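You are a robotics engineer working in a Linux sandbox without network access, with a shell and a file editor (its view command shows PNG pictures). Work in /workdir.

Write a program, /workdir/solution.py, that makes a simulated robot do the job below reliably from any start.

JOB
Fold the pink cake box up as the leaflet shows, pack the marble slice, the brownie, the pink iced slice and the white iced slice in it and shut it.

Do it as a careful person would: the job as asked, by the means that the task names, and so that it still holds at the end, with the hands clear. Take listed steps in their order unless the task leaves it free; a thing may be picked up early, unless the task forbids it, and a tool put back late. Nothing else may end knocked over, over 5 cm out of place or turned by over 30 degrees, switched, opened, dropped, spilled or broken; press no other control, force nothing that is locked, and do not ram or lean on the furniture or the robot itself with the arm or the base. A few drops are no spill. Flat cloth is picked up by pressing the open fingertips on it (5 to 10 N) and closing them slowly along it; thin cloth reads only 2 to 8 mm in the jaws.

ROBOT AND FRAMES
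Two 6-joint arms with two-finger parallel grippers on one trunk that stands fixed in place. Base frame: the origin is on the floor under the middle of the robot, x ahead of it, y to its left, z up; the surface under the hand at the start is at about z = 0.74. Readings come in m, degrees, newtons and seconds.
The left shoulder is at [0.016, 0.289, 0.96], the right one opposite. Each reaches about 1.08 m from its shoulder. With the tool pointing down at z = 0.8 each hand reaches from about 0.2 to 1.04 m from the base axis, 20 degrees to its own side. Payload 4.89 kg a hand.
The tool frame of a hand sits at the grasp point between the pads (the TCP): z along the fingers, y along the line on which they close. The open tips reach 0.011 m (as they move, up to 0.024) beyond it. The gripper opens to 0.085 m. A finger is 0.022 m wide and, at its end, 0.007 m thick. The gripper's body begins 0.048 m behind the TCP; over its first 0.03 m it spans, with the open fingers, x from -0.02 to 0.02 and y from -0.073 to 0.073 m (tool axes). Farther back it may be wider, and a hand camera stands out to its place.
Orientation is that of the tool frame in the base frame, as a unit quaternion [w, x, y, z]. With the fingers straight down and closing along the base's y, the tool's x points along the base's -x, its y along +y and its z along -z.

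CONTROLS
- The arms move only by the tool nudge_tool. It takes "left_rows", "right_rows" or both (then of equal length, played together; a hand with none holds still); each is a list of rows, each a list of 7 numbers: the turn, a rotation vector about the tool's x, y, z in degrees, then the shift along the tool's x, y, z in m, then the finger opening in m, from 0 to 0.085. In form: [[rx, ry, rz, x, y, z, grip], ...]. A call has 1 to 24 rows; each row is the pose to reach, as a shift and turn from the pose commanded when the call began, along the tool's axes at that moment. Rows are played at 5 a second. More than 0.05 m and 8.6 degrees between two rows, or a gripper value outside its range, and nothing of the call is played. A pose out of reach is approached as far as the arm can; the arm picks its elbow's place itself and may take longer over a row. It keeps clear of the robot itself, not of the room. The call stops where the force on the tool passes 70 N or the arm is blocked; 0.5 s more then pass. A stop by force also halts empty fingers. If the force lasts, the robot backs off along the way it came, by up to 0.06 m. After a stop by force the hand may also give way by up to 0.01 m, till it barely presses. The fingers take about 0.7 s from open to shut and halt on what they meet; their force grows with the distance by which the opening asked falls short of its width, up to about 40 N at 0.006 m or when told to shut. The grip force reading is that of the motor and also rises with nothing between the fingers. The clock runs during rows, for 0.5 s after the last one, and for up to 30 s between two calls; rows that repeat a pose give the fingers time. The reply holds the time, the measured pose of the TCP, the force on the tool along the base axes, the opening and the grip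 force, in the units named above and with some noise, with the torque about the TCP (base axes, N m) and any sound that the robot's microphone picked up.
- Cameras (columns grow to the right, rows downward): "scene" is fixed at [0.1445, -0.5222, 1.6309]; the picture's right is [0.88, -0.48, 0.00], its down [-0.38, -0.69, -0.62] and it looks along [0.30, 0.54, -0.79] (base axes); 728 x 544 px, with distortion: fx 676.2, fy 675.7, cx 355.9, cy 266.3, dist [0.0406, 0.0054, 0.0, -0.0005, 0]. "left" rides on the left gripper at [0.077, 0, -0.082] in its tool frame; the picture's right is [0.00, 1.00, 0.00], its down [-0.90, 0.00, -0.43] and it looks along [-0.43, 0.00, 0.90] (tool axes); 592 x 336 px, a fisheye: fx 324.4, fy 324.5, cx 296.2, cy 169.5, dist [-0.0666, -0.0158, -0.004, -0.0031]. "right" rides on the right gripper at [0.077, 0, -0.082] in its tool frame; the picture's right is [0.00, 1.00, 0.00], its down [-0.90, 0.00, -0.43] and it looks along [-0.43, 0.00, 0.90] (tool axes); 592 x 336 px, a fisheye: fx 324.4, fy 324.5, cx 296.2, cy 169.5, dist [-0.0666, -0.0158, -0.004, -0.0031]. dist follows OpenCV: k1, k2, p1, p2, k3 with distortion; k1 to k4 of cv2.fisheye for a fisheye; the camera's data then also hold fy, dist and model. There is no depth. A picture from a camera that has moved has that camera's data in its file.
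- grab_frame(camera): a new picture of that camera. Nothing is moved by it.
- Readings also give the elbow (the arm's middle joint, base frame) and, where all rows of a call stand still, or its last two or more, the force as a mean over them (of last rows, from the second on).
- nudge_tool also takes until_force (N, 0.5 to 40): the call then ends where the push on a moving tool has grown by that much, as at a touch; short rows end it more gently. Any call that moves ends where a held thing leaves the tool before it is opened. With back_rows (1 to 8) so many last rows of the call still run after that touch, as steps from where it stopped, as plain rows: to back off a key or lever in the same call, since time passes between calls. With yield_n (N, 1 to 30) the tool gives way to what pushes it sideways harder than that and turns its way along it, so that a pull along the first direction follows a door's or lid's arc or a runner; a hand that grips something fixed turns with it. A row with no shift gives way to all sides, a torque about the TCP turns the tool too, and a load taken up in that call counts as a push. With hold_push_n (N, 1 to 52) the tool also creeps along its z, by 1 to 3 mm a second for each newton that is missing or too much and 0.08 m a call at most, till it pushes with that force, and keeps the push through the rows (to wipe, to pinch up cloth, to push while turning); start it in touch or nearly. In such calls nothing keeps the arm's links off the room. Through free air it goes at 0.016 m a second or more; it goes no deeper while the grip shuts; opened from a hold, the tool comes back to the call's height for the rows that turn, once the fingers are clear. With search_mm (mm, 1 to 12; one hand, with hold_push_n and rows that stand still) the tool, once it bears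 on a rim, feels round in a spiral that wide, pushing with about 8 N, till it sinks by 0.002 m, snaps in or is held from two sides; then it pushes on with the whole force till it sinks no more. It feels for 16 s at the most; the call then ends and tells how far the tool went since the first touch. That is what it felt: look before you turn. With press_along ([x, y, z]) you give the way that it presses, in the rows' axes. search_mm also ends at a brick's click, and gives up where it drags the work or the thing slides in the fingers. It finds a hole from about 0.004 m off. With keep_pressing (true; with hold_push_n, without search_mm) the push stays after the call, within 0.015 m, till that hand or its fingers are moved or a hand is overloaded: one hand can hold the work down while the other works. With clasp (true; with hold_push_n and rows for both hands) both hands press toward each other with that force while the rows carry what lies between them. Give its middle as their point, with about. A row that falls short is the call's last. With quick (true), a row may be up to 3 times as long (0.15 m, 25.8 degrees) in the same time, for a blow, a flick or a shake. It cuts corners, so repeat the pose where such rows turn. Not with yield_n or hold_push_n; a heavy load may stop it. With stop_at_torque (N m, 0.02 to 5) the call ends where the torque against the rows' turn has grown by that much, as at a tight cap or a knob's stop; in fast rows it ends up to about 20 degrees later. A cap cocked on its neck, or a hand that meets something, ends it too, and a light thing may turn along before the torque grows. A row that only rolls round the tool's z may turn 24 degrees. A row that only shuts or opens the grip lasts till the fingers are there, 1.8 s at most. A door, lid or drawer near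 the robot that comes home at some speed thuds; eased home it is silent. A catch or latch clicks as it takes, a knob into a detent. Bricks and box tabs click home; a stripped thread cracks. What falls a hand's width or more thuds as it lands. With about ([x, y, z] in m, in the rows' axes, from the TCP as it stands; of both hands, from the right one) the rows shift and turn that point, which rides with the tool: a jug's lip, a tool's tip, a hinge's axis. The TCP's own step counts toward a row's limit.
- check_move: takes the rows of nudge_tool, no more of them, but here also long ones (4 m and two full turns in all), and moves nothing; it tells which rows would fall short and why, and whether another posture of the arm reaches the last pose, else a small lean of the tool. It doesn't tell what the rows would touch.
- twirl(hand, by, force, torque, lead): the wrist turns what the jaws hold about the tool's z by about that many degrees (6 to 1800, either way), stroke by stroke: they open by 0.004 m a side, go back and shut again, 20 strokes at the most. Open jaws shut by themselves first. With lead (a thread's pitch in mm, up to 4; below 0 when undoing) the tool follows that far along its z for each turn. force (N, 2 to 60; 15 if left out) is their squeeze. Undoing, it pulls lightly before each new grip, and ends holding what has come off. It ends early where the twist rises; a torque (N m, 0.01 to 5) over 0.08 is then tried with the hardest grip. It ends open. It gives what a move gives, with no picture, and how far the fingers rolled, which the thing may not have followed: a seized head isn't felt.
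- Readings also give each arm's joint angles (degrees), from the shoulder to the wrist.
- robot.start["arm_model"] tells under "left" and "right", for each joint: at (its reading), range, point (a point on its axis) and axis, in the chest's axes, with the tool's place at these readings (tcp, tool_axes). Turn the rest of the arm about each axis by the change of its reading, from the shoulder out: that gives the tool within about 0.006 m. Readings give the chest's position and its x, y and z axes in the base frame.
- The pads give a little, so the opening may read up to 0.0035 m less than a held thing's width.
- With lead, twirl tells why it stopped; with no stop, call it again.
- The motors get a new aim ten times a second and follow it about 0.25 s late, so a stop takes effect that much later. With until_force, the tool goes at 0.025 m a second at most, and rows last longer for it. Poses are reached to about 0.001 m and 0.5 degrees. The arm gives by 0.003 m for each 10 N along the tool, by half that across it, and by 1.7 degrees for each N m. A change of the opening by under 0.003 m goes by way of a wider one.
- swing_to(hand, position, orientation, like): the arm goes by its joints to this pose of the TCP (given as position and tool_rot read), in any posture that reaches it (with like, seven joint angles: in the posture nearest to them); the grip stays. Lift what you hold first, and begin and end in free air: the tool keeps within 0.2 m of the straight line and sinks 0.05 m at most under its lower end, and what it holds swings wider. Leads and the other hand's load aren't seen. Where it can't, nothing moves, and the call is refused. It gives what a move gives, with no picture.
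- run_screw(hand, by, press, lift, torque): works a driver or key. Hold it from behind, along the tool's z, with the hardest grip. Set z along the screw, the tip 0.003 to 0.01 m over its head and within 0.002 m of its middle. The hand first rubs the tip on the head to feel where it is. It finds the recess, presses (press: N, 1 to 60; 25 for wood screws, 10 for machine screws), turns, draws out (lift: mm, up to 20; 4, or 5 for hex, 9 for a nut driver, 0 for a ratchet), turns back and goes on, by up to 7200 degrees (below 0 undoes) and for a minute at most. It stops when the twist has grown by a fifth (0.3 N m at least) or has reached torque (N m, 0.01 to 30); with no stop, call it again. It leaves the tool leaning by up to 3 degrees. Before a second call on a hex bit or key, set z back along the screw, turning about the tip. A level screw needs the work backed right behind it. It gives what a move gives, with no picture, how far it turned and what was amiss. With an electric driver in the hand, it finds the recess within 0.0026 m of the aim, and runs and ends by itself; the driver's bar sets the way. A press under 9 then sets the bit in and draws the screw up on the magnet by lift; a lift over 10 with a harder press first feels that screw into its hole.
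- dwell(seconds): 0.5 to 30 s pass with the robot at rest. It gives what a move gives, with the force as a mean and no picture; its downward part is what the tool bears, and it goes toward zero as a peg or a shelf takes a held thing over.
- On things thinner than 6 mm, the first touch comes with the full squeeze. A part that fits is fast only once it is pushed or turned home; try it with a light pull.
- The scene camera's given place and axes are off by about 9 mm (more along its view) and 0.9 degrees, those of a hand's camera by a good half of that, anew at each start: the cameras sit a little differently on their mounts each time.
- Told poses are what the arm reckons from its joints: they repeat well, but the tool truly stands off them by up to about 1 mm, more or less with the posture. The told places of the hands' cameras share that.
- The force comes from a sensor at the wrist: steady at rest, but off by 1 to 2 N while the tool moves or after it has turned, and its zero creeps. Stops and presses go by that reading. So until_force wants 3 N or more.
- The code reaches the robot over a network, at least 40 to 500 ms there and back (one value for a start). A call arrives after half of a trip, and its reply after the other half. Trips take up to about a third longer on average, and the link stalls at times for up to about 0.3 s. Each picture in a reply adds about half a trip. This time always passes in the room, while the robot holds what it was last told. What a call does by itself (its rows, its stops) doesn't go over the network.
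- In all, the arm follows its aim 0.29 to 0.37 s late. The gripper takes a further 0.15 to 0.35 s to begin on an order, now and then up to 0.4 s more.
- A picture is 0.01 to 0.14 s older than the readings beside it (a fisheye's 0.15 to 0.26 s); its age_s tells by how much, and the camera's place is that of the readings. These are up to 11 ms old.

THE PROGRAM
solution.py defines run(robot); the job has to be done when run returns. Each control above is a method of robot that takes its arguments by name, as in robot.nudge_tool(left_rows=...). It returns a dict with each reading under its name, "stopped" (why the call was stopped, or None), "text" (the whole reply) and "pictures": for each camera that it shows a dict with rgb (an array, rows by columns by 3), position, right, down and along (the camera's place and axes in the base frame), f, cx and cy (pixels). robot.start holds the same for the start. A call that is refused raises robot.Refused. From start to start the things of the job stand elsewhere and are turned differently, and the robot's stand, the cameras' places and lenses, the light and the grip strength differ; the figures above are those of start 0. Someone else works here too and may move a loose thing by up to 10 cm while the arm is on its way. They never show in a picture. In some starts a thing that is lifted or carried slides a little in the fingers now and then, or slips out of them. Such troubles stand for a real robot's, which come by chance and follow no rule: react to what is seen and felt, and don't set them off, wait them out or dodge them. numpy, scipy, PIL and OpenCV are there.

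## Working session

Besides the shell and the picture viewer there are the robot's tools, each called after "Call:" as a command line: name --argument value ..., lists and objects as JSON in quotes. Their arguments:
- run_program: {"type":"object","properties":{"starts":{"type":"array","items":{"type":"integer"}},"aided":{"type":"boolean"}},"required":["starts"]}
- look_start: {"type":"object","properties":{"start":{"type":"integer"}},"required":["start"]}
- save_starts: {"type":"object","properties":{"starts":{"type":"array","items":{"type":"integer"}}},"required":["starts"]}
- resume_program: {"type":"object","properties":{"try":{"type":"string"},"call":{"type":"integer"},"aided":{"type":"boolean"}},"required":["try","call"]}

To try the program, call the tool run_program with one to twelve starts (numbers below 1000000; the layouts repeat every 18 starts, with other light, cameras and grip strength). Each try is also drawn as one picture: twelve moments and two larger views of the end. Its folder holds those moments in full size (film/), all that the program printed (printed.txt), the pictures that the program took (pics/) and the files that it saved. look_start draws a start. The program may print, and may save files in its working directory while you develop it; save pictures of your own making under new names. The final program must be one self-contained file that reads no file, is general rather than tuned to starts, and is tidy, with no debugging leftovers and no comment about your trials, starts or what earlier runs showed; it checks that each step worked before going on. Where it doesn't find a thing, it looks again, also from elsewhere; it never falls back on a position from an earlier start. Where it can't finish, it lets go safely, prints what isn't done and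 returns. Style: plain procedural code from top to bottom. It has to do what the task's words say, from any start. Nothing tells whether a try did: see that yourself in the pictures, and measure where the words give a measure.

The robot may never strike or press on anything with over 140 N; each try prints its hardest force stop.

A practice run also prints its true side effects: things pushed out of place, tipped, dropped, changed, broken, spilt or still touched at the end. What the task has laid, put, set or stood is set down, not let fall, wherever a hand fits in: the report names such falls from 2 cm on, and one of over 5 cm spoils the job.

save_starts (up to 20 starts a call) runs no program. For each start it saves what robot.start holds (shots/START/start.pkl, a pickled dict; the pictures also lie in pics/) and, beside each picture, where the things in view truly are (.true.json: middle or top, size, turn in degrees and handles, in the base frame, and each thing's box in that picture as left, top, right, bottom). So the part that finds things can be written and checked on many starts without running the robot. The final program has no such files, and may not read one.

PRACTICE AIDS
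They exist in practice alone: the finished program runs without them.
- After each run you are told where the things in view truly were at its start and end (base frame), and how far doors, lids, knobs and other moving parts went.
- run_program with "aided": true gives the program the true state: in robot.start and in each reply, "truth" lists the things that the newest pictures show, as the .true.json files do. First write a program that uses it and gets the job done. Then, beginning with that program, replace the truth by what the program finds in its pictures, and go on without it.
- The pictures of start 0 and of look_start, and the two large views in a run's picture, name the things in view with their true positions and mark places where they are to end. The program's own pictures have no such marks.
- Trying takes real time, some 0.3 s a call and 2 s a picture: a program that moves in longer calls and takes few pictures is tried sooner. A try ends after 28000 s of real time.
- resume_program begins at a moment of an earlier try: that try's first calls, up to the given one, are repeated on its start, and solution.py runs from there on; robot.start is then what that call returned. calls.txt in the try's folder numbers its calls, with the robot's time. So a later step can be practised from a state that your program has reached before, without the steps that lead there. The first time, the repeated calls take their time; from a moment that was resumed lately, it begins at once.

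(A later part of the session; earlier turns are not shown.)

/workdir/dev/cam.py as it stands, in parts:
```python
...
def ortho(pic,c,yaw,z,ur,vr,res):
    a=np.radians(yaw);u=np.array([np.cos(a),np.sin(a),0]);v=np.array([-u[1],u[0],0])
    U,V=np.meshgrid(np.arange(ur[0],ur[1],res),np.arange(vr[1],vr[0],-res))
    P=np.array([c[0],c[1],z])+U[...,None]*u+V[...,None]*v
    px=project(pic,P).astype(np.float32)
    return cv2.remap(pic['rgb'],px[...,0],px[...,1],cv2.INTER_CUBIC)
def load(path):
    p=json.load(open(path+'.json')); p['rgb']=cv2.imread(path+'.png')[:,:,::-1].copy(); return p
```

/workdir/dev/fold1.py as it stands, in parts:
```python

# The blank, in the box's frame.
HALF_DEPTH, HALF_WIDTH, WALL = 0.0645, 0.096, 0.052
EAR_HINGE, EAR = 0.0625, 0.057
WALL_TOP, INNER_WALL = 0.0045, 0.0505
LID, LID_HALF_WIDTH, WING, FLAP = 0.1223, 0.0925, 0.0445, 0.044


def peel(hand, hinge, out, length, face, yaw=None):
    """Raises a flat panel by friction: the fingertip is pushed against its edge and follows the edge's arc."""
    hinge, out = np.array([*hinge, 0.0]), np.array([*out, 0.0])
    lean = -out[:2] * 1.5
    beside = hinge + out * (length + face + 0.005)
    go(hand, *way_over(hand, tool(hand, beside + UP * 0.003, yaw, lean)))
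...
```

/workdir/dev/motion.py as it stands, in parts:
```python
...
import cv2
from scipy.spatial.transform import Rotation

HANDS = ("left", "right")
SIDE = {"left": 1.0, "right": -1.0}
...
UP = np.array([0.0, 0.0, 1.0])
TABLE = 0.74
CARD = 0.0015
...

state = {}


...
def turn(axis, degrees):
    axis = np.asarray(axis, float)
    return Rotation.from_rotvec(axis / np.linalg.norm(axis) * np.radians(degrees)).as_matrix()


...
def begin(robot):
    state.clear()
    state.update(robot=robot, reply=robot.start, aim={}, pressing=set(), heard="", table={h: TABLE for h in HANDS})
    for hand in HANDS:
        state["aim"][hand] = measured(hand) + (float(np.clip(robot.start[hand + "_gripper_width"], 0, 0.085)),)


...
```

View /workdir/w/a.png

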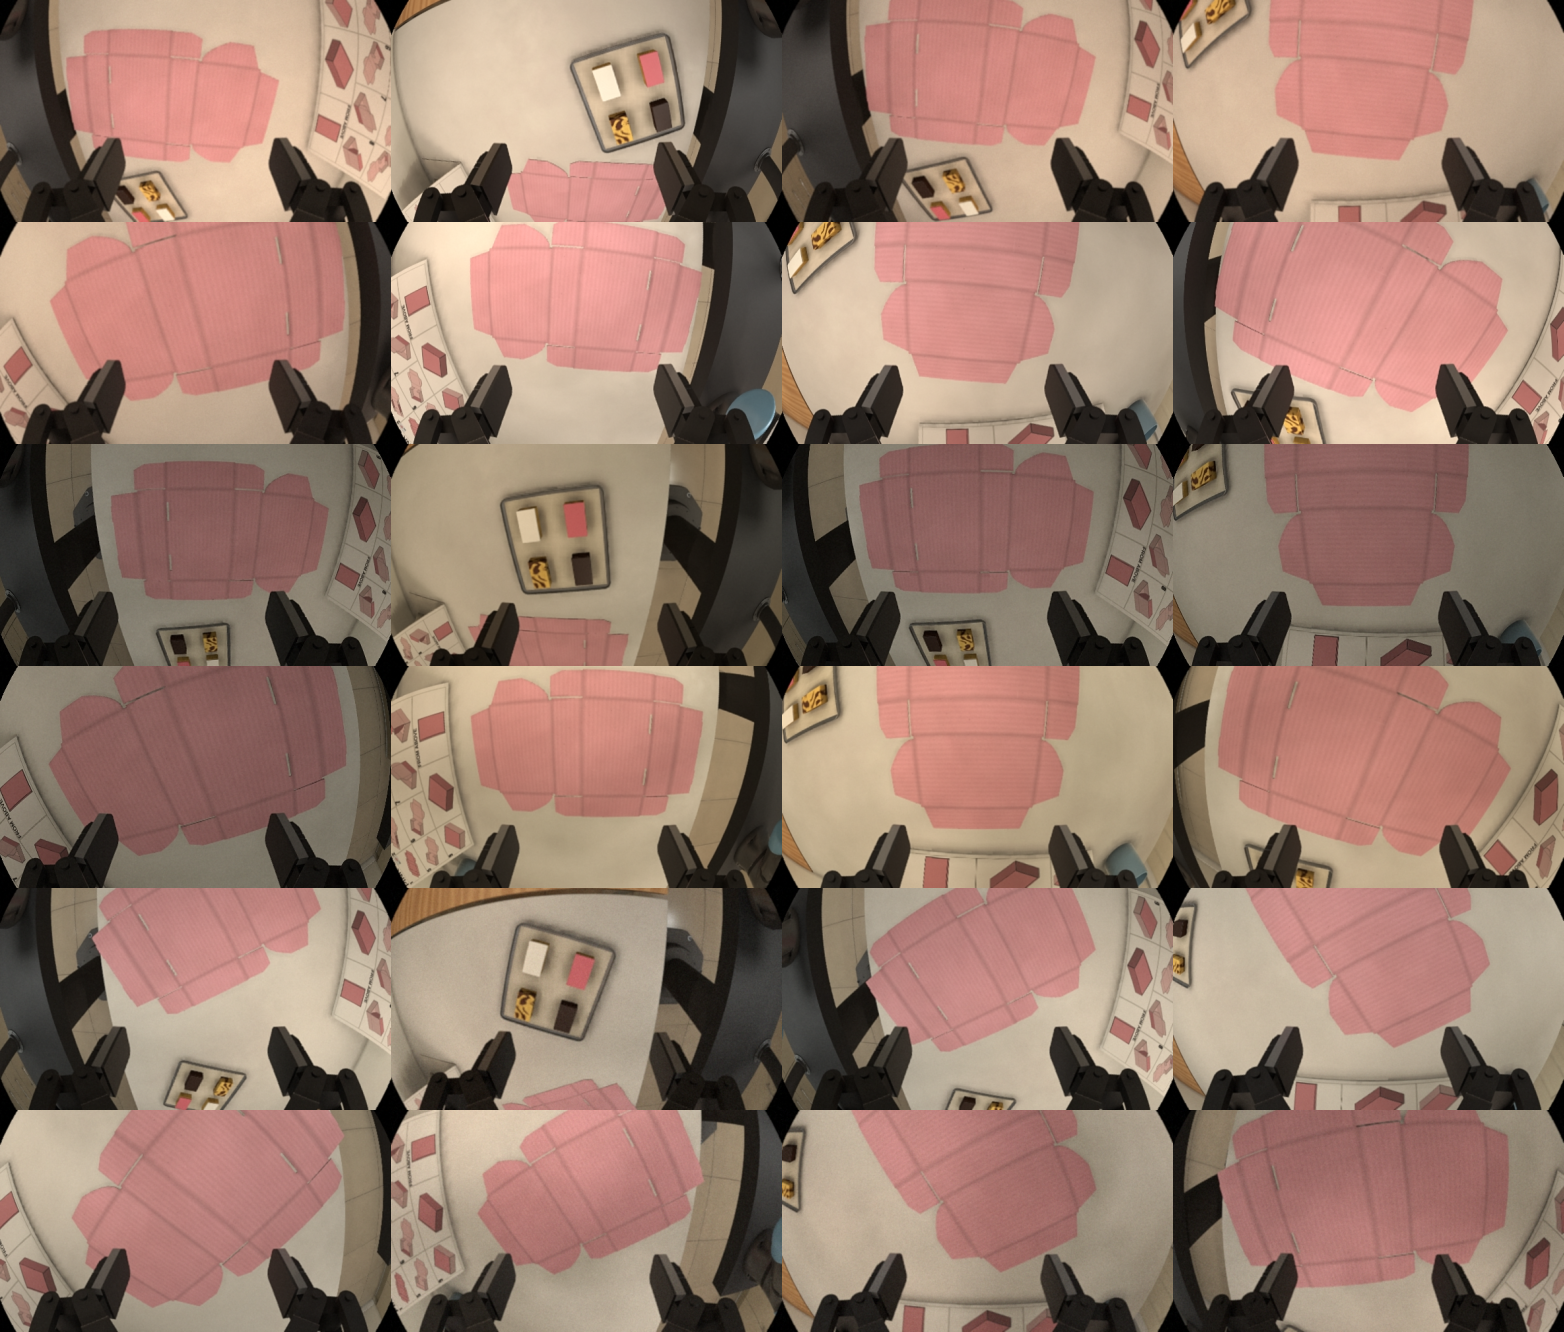

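```bash
cd /workdir; python3 - <<'E'
import pickle,cv2,numpy as np
S=[1,2,3,4,5,6,7,8,9,10,12,16]
import matplotlib; matplotlib.use('Agg'); import matplotlib.pyplot as plt
fig,ax=plt.subplots(4,6,figsize=(18,11))
for i,s in enumerate(S):
    out,box,TR=pickle.load(open(f'runs/037_start{s}/survey.pkl','rb'))
    for j,k in enumerate((2,5)):
        p=out[k][2]; im=np.log(cv2.GaussianBlur(p['rgb'].astype(np.float32),(0,0),1)+4)
        ok=im.max(2)>np.log(50)
        a=(im[...,0]-im[...,1])[ok]; b=(im[...,2]-im[...,1])[ok]
        A=ax.flat[2*i+j]; H=np.histogram2d(b,a,bins=100,range=[[-.7,.3],[-.2,.8]])[0]
        A.imshow(np.log(H+1),origin='lower',extent=[-.2,.8,-.7,.3]); A.set_title('%d %s'%(s,out[k][1])); A.grid(alpha=.3)
print(p.keys(),p['age_s'] if 'age_s' in p else None)
plt.tight_layout(); plt.savefig('w/a.png',dpi=75)
E
```

```text
Traceback (most recent call last):
  File "<stdin>", line 3, in <module>
ModuleNotFoundError: No module named 'matplotlib'
```

View /workdir/w/a.png

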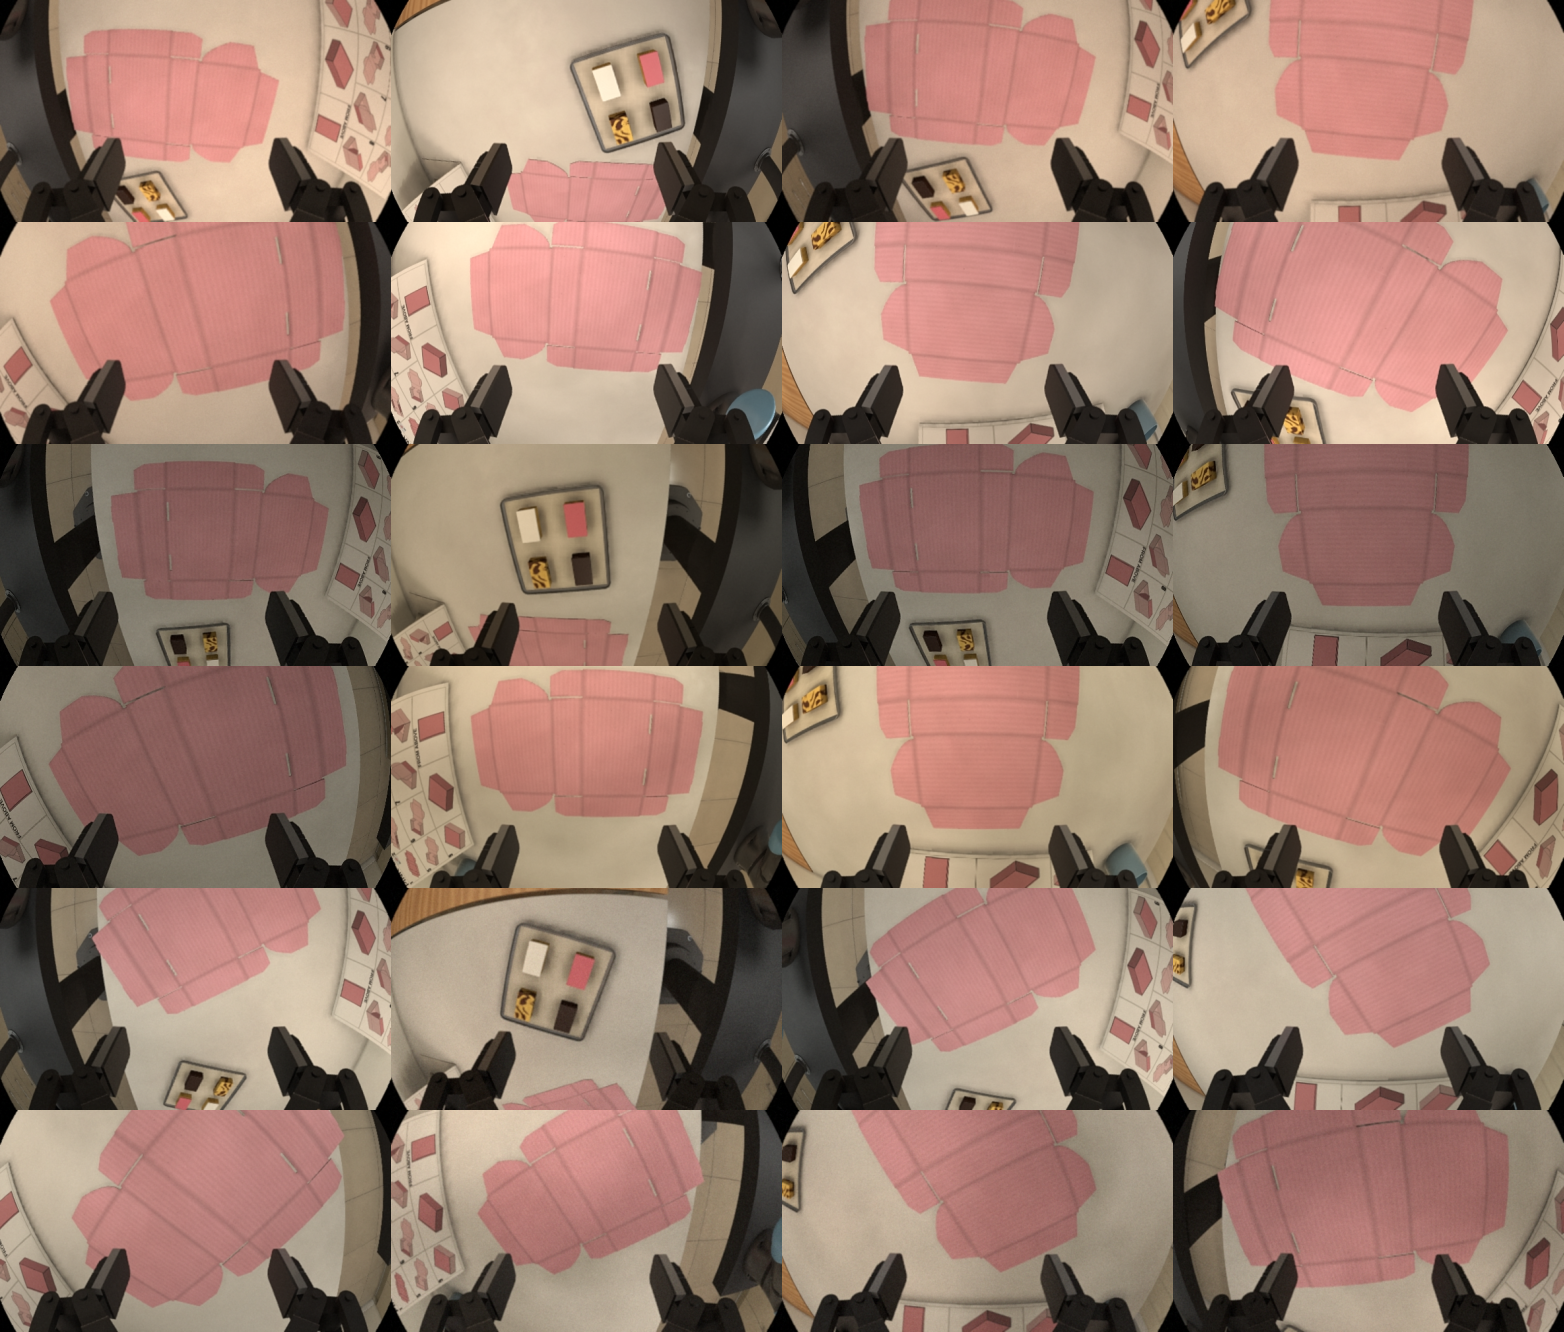

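```bash
cd /workdir; python3 - <<'E'
import pickle,cv2,numpy as np,sys
sys.path.insert(0,'dev'); import cam
S=[1,2,3,4,5,6,7,8,9,10,12,16]
for i,s in enumerate(S):
    out,box,TR=pickle.load(open(f'runs/037_start{s}/survey.pkl','rb'))
    t=''
    for k in (2,5):
        p=out[k][2]
        def col(ur,vr):
            c=np.median(cam.ortho(p,box,box[2],0.74,ur,vr,0.002).reshape(-1,3),0); l=np.log(c+4)
            return '%s a%.2f b%.2f p%.2f'%(c.astype(int).tolist(),l[0]-l[1],l[2]-l[1],l[0]+.7*l[2]-1.7*l[1])
        t+=' | card '+col((-0.05,0.2),(-0.08,0.08))+' table '+col((0.25,0.29),(0.1,0.13))
    print(s,t)
print(p.keys())
E
```

```text
1  | card [210, 137, 128] a0.42 b-0.07 p0.37 table [205, 178, 152] a0.14 b-0.15 p0.03 | card [235, 160, 152] a0.38 b-0.05 p0.34 table [226, 204, 177] a0.10 b-0.14 p0.00
2  | card [141, 97, 93] a0.36 b-0.04 p0.33 table [128, 121, 105] a0.05 b-0.13 p-0.04 | card [200, 132, 119] a0.41 b-0.10 p0.34 table [175, 157, 127] a0.11 b-0.21 p-0.04
3  | card [194, 135, 130] a0.35 b-0.04 p0.33 table [0, 0, 0] a0.00 b0.00 p0.00 | card [185, 125, 120] a0.38 b-0.04 p0.35 table [168, 155, 135] a0.08 b-0.14 p-0.02
4  | card [159, 106, 106] a0.39 b0.00 p0.39 table [0, 0, 0] a0.00 b0.00 p0.00 | card [152, 104, 105] a0.37 b0.01 p0.37 table [139, 131, 119] a0.06 b-0.09 p-0.01
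5  | card [179, 122, 111] a0.37 b-0.09 p0.31 table [167, 152, 127] a0.09 b-0.17 p-0.03 | card [190, 129, 118] a0.38 b-0.09 p0.32 table [175, 160, 134] a0.09 b-0.17 p-0.03
6  | card [146, 100, 96] a0.37 b-0.04 p0.34 table [140, 132, 114] a0.06 b-0.14 p-0.04 | card [142, 92, 84] a0.42 b-0.09 p0.36 table [131, 116, 96] a0.12 b-0.18 p-0.01
7  | card [196, 133, 124] a0.38 b-0.07 p0.33 table [185, 168, 144] a0.09 b-0.15 p-0.01 | card [197, 134, 126] a0.38 b-0.06 p0.33 table [176, 161, 138] a0.09 b-0.15 p-0.02
8  | card [174, 122, 120] a0.35 b-0.02 p0.33 table [184, 175, 157] a0.05 b-0.11 p-0.03 | card [168, 110, 104] a0.41 b-0.05 p0.37 table [161, 144, 122] a0.11 b-0.16 p-0.00
9  | card [176, 116, 114] a0.41 b-0.02 p0.39 table [171, 154, 139] a0.10 b-0.10 p0.03 | card [151, 104, 108] a0.36 b0.04 p0.39 table [95, 90, 85] a0.06 b-0.05 p0.02
10  | card [166, 114, 109] a0.37 b-0.04 p0.33 table [10, 10, 8] a0.04 b-0.11 p-0.04 | card [163, 108, 104] a0.40 b-0.04 p0.37 table [147, 134, 116] a0.09 b-0.14 p-0.01
12  | card [197, 132, 125] a0.39 b-0.05 p0.35 table [192, 172, 149] a0.11 b-0.14 p0.01 | card [186, 124, 120] a0.39 b-0.03 p0.37 table [166, 149, 131] a0.11 b-0.13 p0.02
16  | card [187, 126, 118] a0.38 b-0.06 p0.34 table [0, 0, 0] a0.00 b0.00 p0.00 | card [192, 129, 120] a0.39 b-0.07 p0.34 table [181, 164, 141] a0.10 b-0.15 p-0.01
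dict_keys(['position', 'right', 'down', 'along', 'f', 'cx', 'cy', 'fy', 'dist', 'model', 'age_s', 'rgb'])
```

```bash
cd /workdir/dev; cat > vision.py <<'E'


def panel(parent, hinge, out, corners):
    """A panel of the flat blank: what it hangs on, a point and the axis of its crease, and points along its outline."""
    corners = np.array([(*corner, 0.0) for corner in corners + corners[:1]])
    outline, along = [], []
    for a, b in zip(corners, corners[1:]):
        count = int(np.linalg.norm(b - a) / 0.005) + 1
        outline += [a + (b - a) * k / count for k in range(count)]
        along += [k > 0 for k in range(count)]
    return dict(parent=parent, hinge=np.array([*hinge, 0.0]), axis=np.cross([*out, 0.0], UP), outline=np.array(outline),
                along=np.array(along))


def strip(parent, near, far, half_width, far_half_width=None):
    far_half_width = far_half_width or half_width
    return panel(parent, (near, 0), (np.sign(far - near), 0),
                 [(near, half_width), (far, far_half_width), (far, -far_half_width), (near, -half_width)])


def blank():
    top = -HALF_DEPTH - WALL
    panels = {"base": strip(None, -HALF_DEPTH, HALF_DEPTH, HALF_WIDTH),
              "front wall": strip("base", -HALF_DEPTH, top, HALF_WIDTH),
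              "wall top": strip("front wall", top, top - WALL_TOP, LID_HALF_WIDTH),
              "inner wall": strip("wall top", top - WALL_TOP, top - WALL_TOP - INNER_WALL, LID_HALF_WIDTH),
              "back wall": strip("base", HALF_DEPTH, LID_HINGE, HALF_WIDTH),
              "lid": strip("back wall", LID_HINGE, FLAP_HINGE, LID_HALF_WIDTH),
              "flap": strip("lid", FLAP_HINGE, FLAP_HINGE + FLAP, 0.087, 0.076)}
    side = [(-EAR_HINGE, HALF_WIDTH), (-EAR_HINGE, HALF_WIDTH + WALL), (EAR_HINGE, HALF_WIDTH + WALL), (EAR_HINGE, HALF_WIDTH)]
    ear = [(EAR_HINGE, 0.0985), (0.12, 0.0985), (0.12, 0.137), (0.1, 0.1465), (EAR_HINGE, 0.1465)]
    wing = [(0.123, LID_HALF_WIDTH), (0.132, 0.1095), (0.147, 0.1235), (0.174, 0.137), (0.217, 0.137), (0.234, LID_HALF_WIDTH)]
    for hand, s in SIDE.items():
        panels[hand + " side"] = panel("base", (0, s * HALF_WIDTH), (0, s), [(u, s * v) for u, v in side])
        panels[hand + " wing"] = panel("lid", (0, s * LID_HALF_WIDTH), (0, s), [(u, s * v) for u, v in wing])
        for name, end in END.items():
            panels[f"{hand} {name} ear"] = panel(hand + " side", (end * EAR_HINGE, 0), (end, 0), [(end * u, s * v) for u, v in ear])
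    return panels


PANELS = blank()
SPLITS = np.cumsum([len(part["outline"]) for part in PANELS.values()])[:-1]
ALONG = np.concatenate([part["along"] for part in PANELS.values()])


def outlines(box, bend):
    """The panels' outlines in the base frame, on both faces of the card."""
    frames, points = {None: (turn(UP, box[2]), np.array([box[0], box[1], TABLE + CARD / 2]))}, []
    for name, part in PANELS.items():
        (rot, shift), fold = frames[part["parent"]], turn(part["axis"], bend[name])
        rot, shift = frames[name] = rot @ fold, shift + rot @ (part["hinge"] - fold @ part["hinge"])
        points.append(part["outline"] @ rot.T + shift + np.multiply.outer([[-CARD / 2], [CARD / 2]], rot[:, 2]))
    return np.concatenate(points, axis=1)


def view_of(hand, picture):
    view = dict(picture, hand=hand, axes=np.array([picture["right"], picture["down"], picture["along"]]))
    smooth = cv2.GaussianBlur(picture["rgb"].astype(np.float32), (0, 0), 0.8)
    view["pink"] = np.log(smooth + 4) @ np.float32([1, -1.7, 0.7])
    view["light"] = smooth[..., 1] / np.percentile(smooth[..., 1], 85)
    view["vote"] = np.where(view["pink"] > PINK, 1.0 * (view["light"] > 0.15), -1.0 * (view["light"] > 0.45)).astype(np.float32)
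    return view


def project(view, points):
    """Pixels of points (base frame) in a hand camera's fisheye picture."""
    mount = state["mount"][view["hand"]]
    seen = (points - view["position"]) @ (cv2.Rodrigues(mount[3:])[0] @ view["axes"]).T + mount[:3]
    off = np.hypot(seen[..., 0], seen[..., 1]) + 1e-9
    angle = np.arctan2(off, seen[..., 2])
    near = np.minimum(angle, 1.2)
    radius = near * np.polyval([*view["dist"][::-1], 1], near ** 2) + angle - near
    return seen[..., :2] * (radius / off)[..., None] * (view["f"], view["fy"]) + (view["cx"], view["cy"])


def sample(image, pixels):
    pixels = pixels.astype(np.float32)
    return cv2.remap(image, pixels[..., 0], pixels[..., 1], cv2.INTER_LINEAR)


def shadow(view, pixels):
    """The part of the picture that the outlines cover."""
    mask = np.zeros(view["pink"].shape, np.uint8)
    for face in pixels:
        for polygon in np.split(np.round(face * 8).astype(np.int32), SPLITS):
            cv2.fillPoly(mask, [polygon], 1, shift=3)
    return mask


def climb(score, start, steps, rounds=5):
    """Pattern search for the best score."""
    best, value = np.array(start, float), score(start)
    for moves in (np.diag(steps) / 2 ** k for k in range(rounds)):
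        for _ in range(8):
            before = value
            for step in (*moves, *-moves):
                tried = score(best + step)
                if tried > value:
                    best, value = best + step, tried
            if value == before:
                break
    return best, value


def find_edges(view, points, reach):
    """Looks across the box's expected outline for the step from pink to the table. Gives the points that have one, the
    face of each, the outward normals and the pixels found."""
    pixels = project(view, points)
    mask = shadow(view, pixels)
    normal = (np.roll(pixels[0], -1, axis=0) - np.roll(pixels[0], 1, axis=0))[:, ::-1] * (1, -1)
    normal[SPLITS - 1], normal[-1] = normal[SPLITS - 2], normal[-2]
    normal /= np.linalg.norm(normal, axis=1, keepdims=True) + 1e-9
    covered = sample(mask, pixels.mean(axis=0)[:, None] + normal[:, None] * np.array([-5, -3, 3, 5])[:, None])
    normal[covered[:, 2] > 0] *= -1
    index = np.flatnonzero(ALONG & (covered[:, 0] == covered[:, 1]) & (covered[:, 2] == covered[:, 3]) & (covered[:, 1] != covered[:, 2]))
    if not len(index):
        return index, index, normal[index], normal[index]
    face = ((pixels[1] - pixels[0]) * normal).sum(axis=1)[index] > 0
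    normal, start = normal[index], pixels[face.astype(int), index]
    offsets = np.arange(-reach - 3, reach + 3.1, 0.5)
    lines = start[:, None] + normal[:, None] * offsets[:, None]
    pink, light, rows = sample(view["pink"], lines), sample(view["light"], lines), np.arange(len(index))
    at = (pink[:, 4:-8] + pink[:, 2:-10] - pink[:, 8:-4] - pink[:, 10:-2]).argmax(axis=1) + 6
    window = pink[rows[:, None], at[:, None] + np.arange(-6, 7)]
    inner, outer = window[:, :2].mean(axis=1), window[:, -2:].mean(axis=1)
    share = np.clip((window - outer[:, None]) / (inner - outer + 1e-6)[:, None], 0, 1)
    found = start + normal * (offsets[at] + (share.sum(axis=1) - 6.5) / 2)[:, None]
    good = (inner - outer > 0.2) & (outer < PINK) & (light[rows, at + 6] > 0.4) & (light[rows, at - 6] > 0.15)
    return index[good], face[good].astype(int), normal[good], found[good]


def fit_box(views, loose, mounts=()):
    """Fits the box's place, the loose panels' angles and the named cameras' mounts to the pink outline. loose gives
    for each panel how far its angle may be from what is expected. Tells how many points of the outline agree."""
    start = np.concatenate([state["box"], [state["bend"][name] for name in loose], *[state["mount"][hand] for hand in mounts]])
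    doubt = np.array([0.05, 0.05, 20, *loose.values(), *[0.006, 0.006, 0.006, 0.012, 0.012, 0.012] * len(mounts)])

    def posed(off):
        values = start + off * doubt
        state["box"] = values[:3]
        state["bend"].update(zip(loose, values[3:]))
        state["mount"].update(zip(mounts, values[3 + len(loose):].reshape(-1, 6)))
        return outlines(state["box"], state["bend"])

    def misfit(off):
        points = posed(off)
        return np.concatenate([((project(view, points[face, index]) - found) * normal).sum(axis=1)
                               for view, (index, face, normal, found) in zip(views, edges)] + [off * 0.7])

    off = np.zeros(len(start))
    for reach in (14, 7, 4, 3):
        edges = [find_edges(view, posed(off), reach) for view in views]
        off = least_squares(misfit, off, loss="cauchy", f_scale=reach / 5, diff_step=1e-4, max_nfev=12).x
    return int((np.abs(misfit(off)[:-len(off)]) < 1.2).sum())


def search_box(view, loose, turns=(0,)):
    """Moves the model until it covers the most pink and the least table."""
    def score(values):
        pixels = project(view, outlines(values[:3], {**state["bend"], **dict(zip(loose, values[3:]))}))
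        off = (values[3:] - expected) / list(loose.values())
        return (view["vote"] * shadow(view, pixels[1:])).sum() - 8 * off @ off

    expected = np.array([state["bend"][name] for name in loose])
    starts = [np.concatenate([state["box"] + (0, 0, degrees), expected]) for degrees in turns]
    best = max((climb(score, start, [0.024, 0.024, 12, *loose.values()]) for start in starts), key=lambda found: found[1])[0]
    state["box"] = best[:3]
    state["bend"].update(zip(loose, best[3:]))
E
python3 - <<'E'
import re
s=open('/workdir/dev/motion.py').read()
s=s.replace("from scipy.spatial","from scipy.optimize import least_squares\nfrom scipy.spatial")
s=s.replace("    return Rotation.from_rotvec(axis / np.linalg.norm(axis) * np.radians(degrees)).as_matrix()","    return cv2.Rodrigues(axis / np.linalg.norm(axis) * np.radians(degrees))[0]")
s=s.replace("state = {}\n","""# The blank, in the box's frame.
HALF_DEPTH, HALF_WIDTH, WALL = 0.0645, 0.096, 0.052
EAR_HINGE, EAR = 0.0625, 0.057
WALL_TOP, INNER_WALL = 0.0045, 0.0505
LID, LID_HALF_WIDTH, WING, FLAP = 0.1223, 0.0925, 0.0445, 0.044
LID_HINGE = HALF_DEPTH + WALL
FLAP_HINGE = LID_HINGE + LID
END = {"front": -1.0, "back": 1.0}
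PINK = 0.17

state = {}
""")
s=s.replace("    for hand in HANDS:\n        state[\"aim\"][hand] = measured","    state.update(bend=dict.fromkeys(PANELS, 0.0), mount={hand: np.zeros(6) for hand in HANDS})\n    for hand in HANDS:\n        state[\"aim\"][hand] = measured")
open('/workdir/dev/motion.py','w').write(s)
E
cat > t1.py <<'E'
import pickle,time,sys
exec(open('/workdir/dev/motion.py').read()+open('/workdir/dev/vision.py').read())
res=[]
for s in [1,2,3,4,5,6,7,8,9,10,12,16]:
    out,box,TR=pickle.load(open(f'/workdir/runs/037_start{s}/survey.pkl','rb'))
    state.update(bend=dict.fromkeys(PANELS, 0.0), mount={hand: np.zeros(6) for hand in HANDS},box=np.array([0.43,0.17,0]))
    V=[view_of(c,p) for n,c,p in out]; t=time.time()
    search_box(V[0],{},(0,-35,35)); e0=(state['box']-box)*[1000,1000,1]; t1=time.time()
    n0=fit_box(V[:1],{}); e1=(state['box']-box)*[1000,1000,1]
    n=fit_box(V[2:],{},HANDS); e2=(state['box']-box)*[1000,1000,1]; t2=time.time()
    P=outlines(state['box'],state['bend']); R=[]
    for v in V[2:]:
        i,f,nr,fo=find_edges(v,P,3); r=((fo-project(v,P[f,i]))*nr).sum(1); R+=list(r); res+=list(zip(i,r))
    b=state['box'].copy(); fit_box(V[:1],{}); e3=(state['box']-b)*[1000,1000,1]
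    print(s,e0.round(1),n0,e1.round(1),n,e2.round(2),'other view',e3.round(2),'rms %.2f mean %.2f'%(np.std(R),np.mean(R)),(state['mount']['left']*1000).round(1),'%.1f %.1f'%(t1-t,t2-t1))
res=np.array(res); O=np.concatenate([p['outline'] for p in PANELS.values()]); names=np.concatenate([[n]*len(p['outline']) for n,p in PANELS.items()])
for n in PANELS:
    if 'right' in n: continue
    print(n,' '.join('(%.0f,%.0f)%.1f'%(*O[i,:2]*1000,np.median(res[res[:,0]==i,1])) for i in np.flatnonzero(names==n) if (res[:,0]==i).sum()>5 and (O[i,1]>0.06 or i%4==0) and O[i,1]>-0.01))
E
python3 t1.py
```

```text
1 [-0.3 16.2  0.4] 158 [-0.3 16.1  0.4] 1065 [-0.04  0.39 -0.15] other view [-1.05  0.28  0.19] rms 0.80 mean 0.10 [  3.6 -13.2  -1.7   6.4  -3.   -3.5] 0.3 0.8
2 [-6.8  3.2  0.3] 206 [-7.3  3.4  0.3] 1107 [-1.1   1.4  -0.26] other view [-2.11 -1.36  0.11] rms 0.91 mean -0.03 [ -6.6 -10.6  -6.7 -21.3   6.2  -5.3] 0.3 1.0
3 [ 0.4 10.8 -0.4] 94 [ 2.1 10.2 -0.1] 1082 [-0.83  0.19 -0.2 ] other view [-0.78 -0.89 -0.04] rms 0.75 mean 0.14 [-3.9 -5.8  4.5  7.7 15.   0.2] 0.4 0.9
4 [0.2 4.3 0.5] 177 [-0.5  4.2  0.4] 1063 [ 0.44 -0.37  0.39] other view [ 0.41 -0.11 -0.33] rms 0.87 mean 0.01 [-9.6 -6.5 -5.8 -3.3 20.6 -3. ] 0.3 0.7
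5 [-3.5 -2.3  0.5] 247 [-3.1 -1.5  0.4] 1181 [-0.58  0.19  0.1 ] other view [ 0.55 -0.37  0.09] rms 0.65 mean 0.03 [-4.4  0.7  0.3 -0.3  3.1 -1.9] 0.3 0.6
6 [ 1.1  0.9 -0.7] 198 [ 1.2 -0.7 -0.2] 1153 [ 0.03 -0.34  0.24] other view [ 1.09 -1.23 -0.05] rms 0.77 mean 0.17 [  0.2  -6.5  -1.5 -14.2  -2.7   5.9] 0.4 0.8
7 [-9.4  5.4  0.1] 136 [-10.8   5.7   0.2] 1048 [-0.92 -1.46  0.07] other view [-1.92 -0.42  0.12] rms 0.85 mean 0.09 [-4.8 -9.1  2.4  2.3 -1.6  3.3] 0.3 0.9
8 [ 3.9 10.   0. ] 140 [ 4.9 10.2  0.2] 1090 [-0.35  0.37  0.28] other view [1.29 1.22 0.09] rms 0.71 mean 0.03 [ 3.8 -4.1  2.   6.5  4.5  6.5] 0.4 0.8
9 [-8.4 -2.4  0.2] 173 [-8.4 -1.7 -0.1] 1072 [-1.08 -0.   -0.13] other view [-0.88  0.77  0.03] rms 0.86 mean -0.05 [-1.   3.5  5.3  3.2 -7.8 -3. ] 0.3 1.0
10 [-3.9 -1.8  0.2] 155 [-2.2 -1.7  0. ] 1126 [-0.09  0.58  0.06] other view [ 0.11  0.27 -0.06] rms 0.82 mean 0.09 [-6.3  1.   4.8 -3.2 11.9 -1.5] 0.3 0.8
12 [0.5 3.3 0.3] 102 [1.9 0.8 0.1] 1147 [-0.95  1.43 -0.64] other view [-2.4  -0.03 -0.39] rms 0.73 mean 0.09 [  7.6  -1.5  -8.9   0.9   0.3 -20.1] 0.3 0.7
16 [-0.2 -8.7 -0.1] 238 [ 0.5 -9.4 -0. ] 951 [-1.13 -0.65  0.3 ] other view [ 1.45  1.58 -0.45] rms 1.17 mean 0.13 [  1.1   3.7   5.4 -11.   -1.3  -0.5] 0.3 0.9
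base 
front wall 
wall top 
inner wall (-126,92)0.3 (-130,92)0.2 (-135,92)-0.0 (-139,92)-0.1 (-144,92)-0.4 (-149,92)-0.6 (-153,92)-0.9 (-158,92)-1.0 (-162,92)-1.0 (-167,92)-1.2 (-172,88)-0.3 (-172,83)-0.2 (-172,78)-0.4 (-172,73)0.0 (-172,68)0.8 (-172,63)0.9 (-172,49)0.9 (-172,29)-0.4 (-172,10)-0.4 (-172,-10)-0.3
back wall 
lid (121,92)-0.0 (234,92)0.6 (239,88)0.7
flap (243,86)0.5 (248,85)0.5 (252,84)0.4 (256,83)0.4 (261,81)0.3 (265,80)0.2 (270,79)0.1 (274,78)0.1 (278,77)0.1 (283,71)0.3 (283,66)0.4 (283,61)0.4 (283,47)0.4 (283,27)0.4 (283,7)0.4
left side (-58,148)-0.5 (-53,148)-0.4 (-48,148)-0.3 (-43,148)-0.4 (-38,148)-0.3 (-34,148)-0.3 (-29,148)-0.3 (-24,148)-0.3 (-19,148)-0.3 (-14,148)-0.4 (-10,148)-0.4 (-5,148)-0.4 (0,148)-0.4 (5,148)-0.4 (10,148)-0.4 (14,148)-0.5 (19,148)-0.4 (24,148)-0.4 (29,148)-0.4 (34,148)-0.4 (38,148)-0.4 (43,148)-0.4 (48,148)-0.4 (53,148)-0.5 (58,148)-0.5
left wing (125,97)1.0 (128,101)2.1 (130,105)1.9 (135,112)1.1 (138,115)1.1 (141,118)1.0 (144,121)0.5 (151,125)0.1 (155,127)0.5 (159,129)0.6 (162,131)0.6 (166,133)0.6 (170,135)0.5 (179,137)-0.1 (184,137)-0.2 (188,137)-0.2 (193,137)-0.1 (198,137)-0.1 (203,137)-0.1 (207,137)-0.2 (212,137)-0.1 (219,133)-0.1 (220,128)-0.0 (222,124)-0.0 (224,119)0.0 (226,115)0.1 (227,110)0.1 (229,106)0.1 (231,101)0.1 (232,97)0.1
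left front ear (-120,103)0.8 (-120,108)0.9 (-120,113)0.9 (-120,118)0.9 (-120,123)0.7 (-120,127)0.8 (-120,132)0.7 (-116,139)-0.2 (-112,141)-0.1 (-108,143)-0.1 (-104,145)-0.1 (-95,146)-0.1 (-91,146)-0.3 (-86,146)-0.2 (-81,146)-0.3 (-77,146)-0.4 (-72,146)-0.4 (-67,146)-0.5
left back ear (120,103)-0.2 (120,108)-0.0 (120,113)0.0 (120,118)-0.0 (120,123)0.0 (120,127)-0.0 (120,132)-0.1 (116,139)-0.5 (112,141)-0.5 (108,143)-0.4 (104,145)-0.3 (95,146)-0.3 (91,146)-0.3 (86,146)-0.4 (81,146)-0.4 (77,146)-0.4 (72,146)-0.5 (67,146)-0.5
```

```bash
cd /workdir/dev; cat > t2.py <<'E'
import pickle,time,sys
exec(open('/workdir/dev/motion.py').read()+open('/workdir/dev/vision.py').read())
res=[]
for s in [1,2,3,4,5,6,7,8,9,10,12,16]:
    out,box,TR=pickle.load(open(f'/workdir/runs/037_start{s}/survey.pkl','rb'))
    state.update(bend=dict.fromkeys(PANELS, 0.0), mount={hand: np.zeros(6) for hand in HANDS},box=box.copy())
    V=[view_of(c,p) for n,c,p in out]; t=''
    n=fit_box(V[2:],{},HANDS); b=state['box'].copy(); m=dict(state['mount'])
    for v in V[2:]:
        state['box']=b.copy(); state['mount']=dict(m)
        fit_box([v],{}); e=(state['box']-b)*[1000,1000,1]
        fit_box([v],{},[v['hand']])
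        P=outlines(state['box'],state['bend'])
        i,f,nr,fo=find_edges(v,P,3); r=((fo-project(v,P[f,i]))*nr).sum(1); res+=list(zip(i,r*np.linalg.norm(P[f,i]-v['position'],axis=1)/v['f']*1000))
        t+=' %s %.2f/%.2f'%(e[:2].round(1),np.median(np.abs(r))*1.48,r.std())
    print(s,'%.2f'%V[2]['age_s'],t)
res=np.array(res); O=np.concatenate([p['outline'] for p in PANELS.values()]); names=np.concatenate([[n]*len(p['outline']) for n,p in PANELS.items()])
for n in PANELS:
    if 'right' in n: continue
    print(n,' '.join('(%.0f,%.0f)%.1f'%(*O[i,:2]*1000,np.median(res[res[:,0]==i,1])) for i in np.flatnonzero(names==n) if (res[:,0]==i).sum()>5 and (i%3==0 or 'wing' in n and O[i,0]<0.18) and O[i,1]>-0.01))
E
python3 t2.py
```

```text
1 0.23  [-1.4  0.5] 0.37/0.41 [0.2 0. ] 0.20/0.41 [-0.5  0.2] 0.43/0.49 [ 0.2 -0.5] 0.27/0.40 [ 0.6 -1. ] 0.22/0.42 [1.3 0.2] 0.43/0.49
2 0.25  [ 0.2 -1.1] 0.32/0.43 [ 0.  -0.6] 0.26/0.41 [-1.5 -1.5] 0.55/0.54 [0.8 0.3] 0.33/0.40 [0.2 0.2] 0.26/0.41 [-0.3  1.5] 0.48/0.52
3 0.17  [0.6 0.4] 0.22/0.43 [1.3 0.5] 0.25/0.43 [-0.5 -1.3] 0.51/0.45 [-0.1  0.4] 0.37/0.42 [-0.3  0.1] 0.20/0.42 [-1.  -0.4] 0.25/0.47
4 0.16  [ 0.4 -0.1] 0.30/0.42 [0.3 0. ] 0.29/0.44 [-1.6 -1.9] 0.53/0.47 [0.1 0.2] 0.31/0.44 [-0.   0.3] 0.21/0.41 [-1.   0.9] 0.30/0.62
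5 0.17  [-0.1 -0.2] 0.33/0.40 [ 0.3 -0. ] 0.21/0.40 [-0.4 -0.5] 0.48/0.48 [-0.  0.] 0.33/0.39 [0.4 0.2] 0.17/0.39 [-0.5  0.9] 0.30/0.66
6 0.21  [-0.5  0.2] 0.38/0.43 [ 0.5 -0.3] 0.26/0.45 [-1.3 -0.1] 0.45/0.51 [ 1.  -0.4] 0.32/0.41 [0.1 0.1] 0.23/0.42 [0.2 0.2] 0.50/0.45
7 0.21  [-0.9 -0.3] 0.29/0.41 [-0.1 -0.1] 0.31/0.41 [-1.8  0.4] 0.46/0.49 [ 0.8 -0.3] 0.27/0.39 [ 1.4 -0.2] 0.17/0.41 [0.8 0.8] 0.52/0.50
8 0.20  [0.4 1.1] 0.23/0.39 [0.2 0.1] 0.21/0.40 [ 0.3 -0.1] 0.32/0.45 [-0.7 -0. ] 0.31/0.45 [-0.3 -0. ] 0.21/0.41 [-0.2 -0.2] 0.28/0.41
9 0.21  [-0.7  0.6] 0.44/0.49 [-0.2  0.6] 0.20/0.42 [0.3 0.6] 0.50/0.49 [-0.  -1.4] 0.36/0.42 [0.2 0. ] 0.21/0.41 [ 0.5 -0.6] 0.44/0.55
10 0.20  [0.9 0.3] 0.43/0.43 [0.9 0.1] 0.19/0.40 [ 0.  -1.2] 0.48/0.45 [-0.2  0.3] 0.34/0.41 [-0.1  0.4] 0.24/0.45 [-1.7  0.8] 0.41/0.52
12 0.21  [-0.9  1.1] 0.36/0.49 [-0.1 -0.1] 0.19/0.44 [-0.3  0.3] 0.35/0.49 [ 0.3 -0.4] 0.26/0.42 [ 0.4 -0.3] 0.19/0.40 [0.7 0.1] 0.52/0.47
16 0.23  [-1.2 -0.9] 0.38/0.44 [ 0.  -0.4] 0.23/0.41 [-2.2 -1.2] 0.44/0.41 [0.4 0. ] 0.22/0.35 [0.5 0.2] 0.23/0.41 [2.5 5. ] 0.21/0.54
base 
front wall 
wall top 
inner wall (-126,92)0.8 (-139,92)0.3 (-153,92)-0.4 (-167,92)-1.0 (-172,83)-0.1 (-172,68)0.7 (-172,54)1.1 (-172,39)0.8 (-172,24)-0.5 (-172,10)-0.4 (-172,-5)-0.4
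back wall 
lid (121,92)0.0
flap (243,86)0.4 (256,83)0.2 (270,79)-0.0 (283,61)0.1 (283,47)0.1 (283,32)0.1 (283,17)0.1 (283,2)0.1
left side (-48,148)-0.0 (-34,148)-0.0 (-19,148)0.0 (-5,148)-0.1 (10,148)-0.1 (24,148)-0.2 (38,148)-0.2 (53,148)-0.3
left wing (125,97)0.8 (128,101)1.7 (130,105)1.6 (135,112)1.0 (138,115)0.9 (141,118)0.7 (144,121)0.2 (151,125)-0.0 (155,127)0.4 (159,129)0.5 (162,131)0.5 (166,133)0.5 (170,135)0.4 (179,137)-0.3 (184,137)-0.3 (198,137)-0.4 (212,137)-0.5 (220,128)-0.1 (226,115)0.0 (231,101)0.1
left front ear (-120,108)0.7 (-120,123)0.6 (-108,143)0.5 (-95,146)0.2 (-81,146)0.1 (-67,146)-0.0
left back ear (120,103)0.3 (120,118)0.5 (120,132)0.4 (112,141)-0.3 (86,146)-0.2 (72,146)-0.2
```

```bash
cd /workdir/dev; python3 - <<'E'
s=open('vision.py').read()
s=s.replace("top - WALL_TOP - INNER_WALL, LID_HALF_WIDTH)","top - WALL_TOP - INNER_WALL, 0.0935, 0.0912)")
s=s.replace("wing = [(0.123, LID_HALF_WIDTH), (0.132, 0.1095), (0.147, 0.1235), (0.174, 0.137), (0.217, 0.137), (0.234, LID_HALF_WIDTH)]",
"wing = [(0.1225, LID_HALF_WIDTH), (0.126, 0.102), (0.134, 0.1125), (0.146, 0.123), (0.16, 0.1308), (0.174, 0.1367),\n            (0.217, 0.1367), (0.234, LID_HALF_WIDTH)]")
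s=s.replace("(0.12, 0.0985), (0.12, 0.137)","(0.1205, 0.0985), (0.1205, 0.137)")
open('vision.py','w').write(s)
E
cat > t3.py <<'E'
import pickle,time,sys,cam
exec(open('/workdir/dev/motion.py').read()+open('/workdir/dev/vision.py').read())
ims=[]
for s in [1,2,3,4,5,6,7,8,9,10,12,16]:
    out,box,TR=pickle.load(open(f'/workdir/runs/037_start{s}/survey.pkl','rb'))
    c=np.mean([TR[n]['centre'] for n in TR if 'slice' in n or n=='brownie'],axis=0)
    ims.append(cam.ortho(out[1][2],c,0,0.767,(-.14,.14),(-.14,.14),0.001)[:280,:280])
cv2.imwrite('/workdir/w/a.png',np.vstack([np.hstack(ims[i:i+4]) for i in (0,4,8)])[:,:,::-1])
E
python3 t3.py
```

```text
(no output)
```

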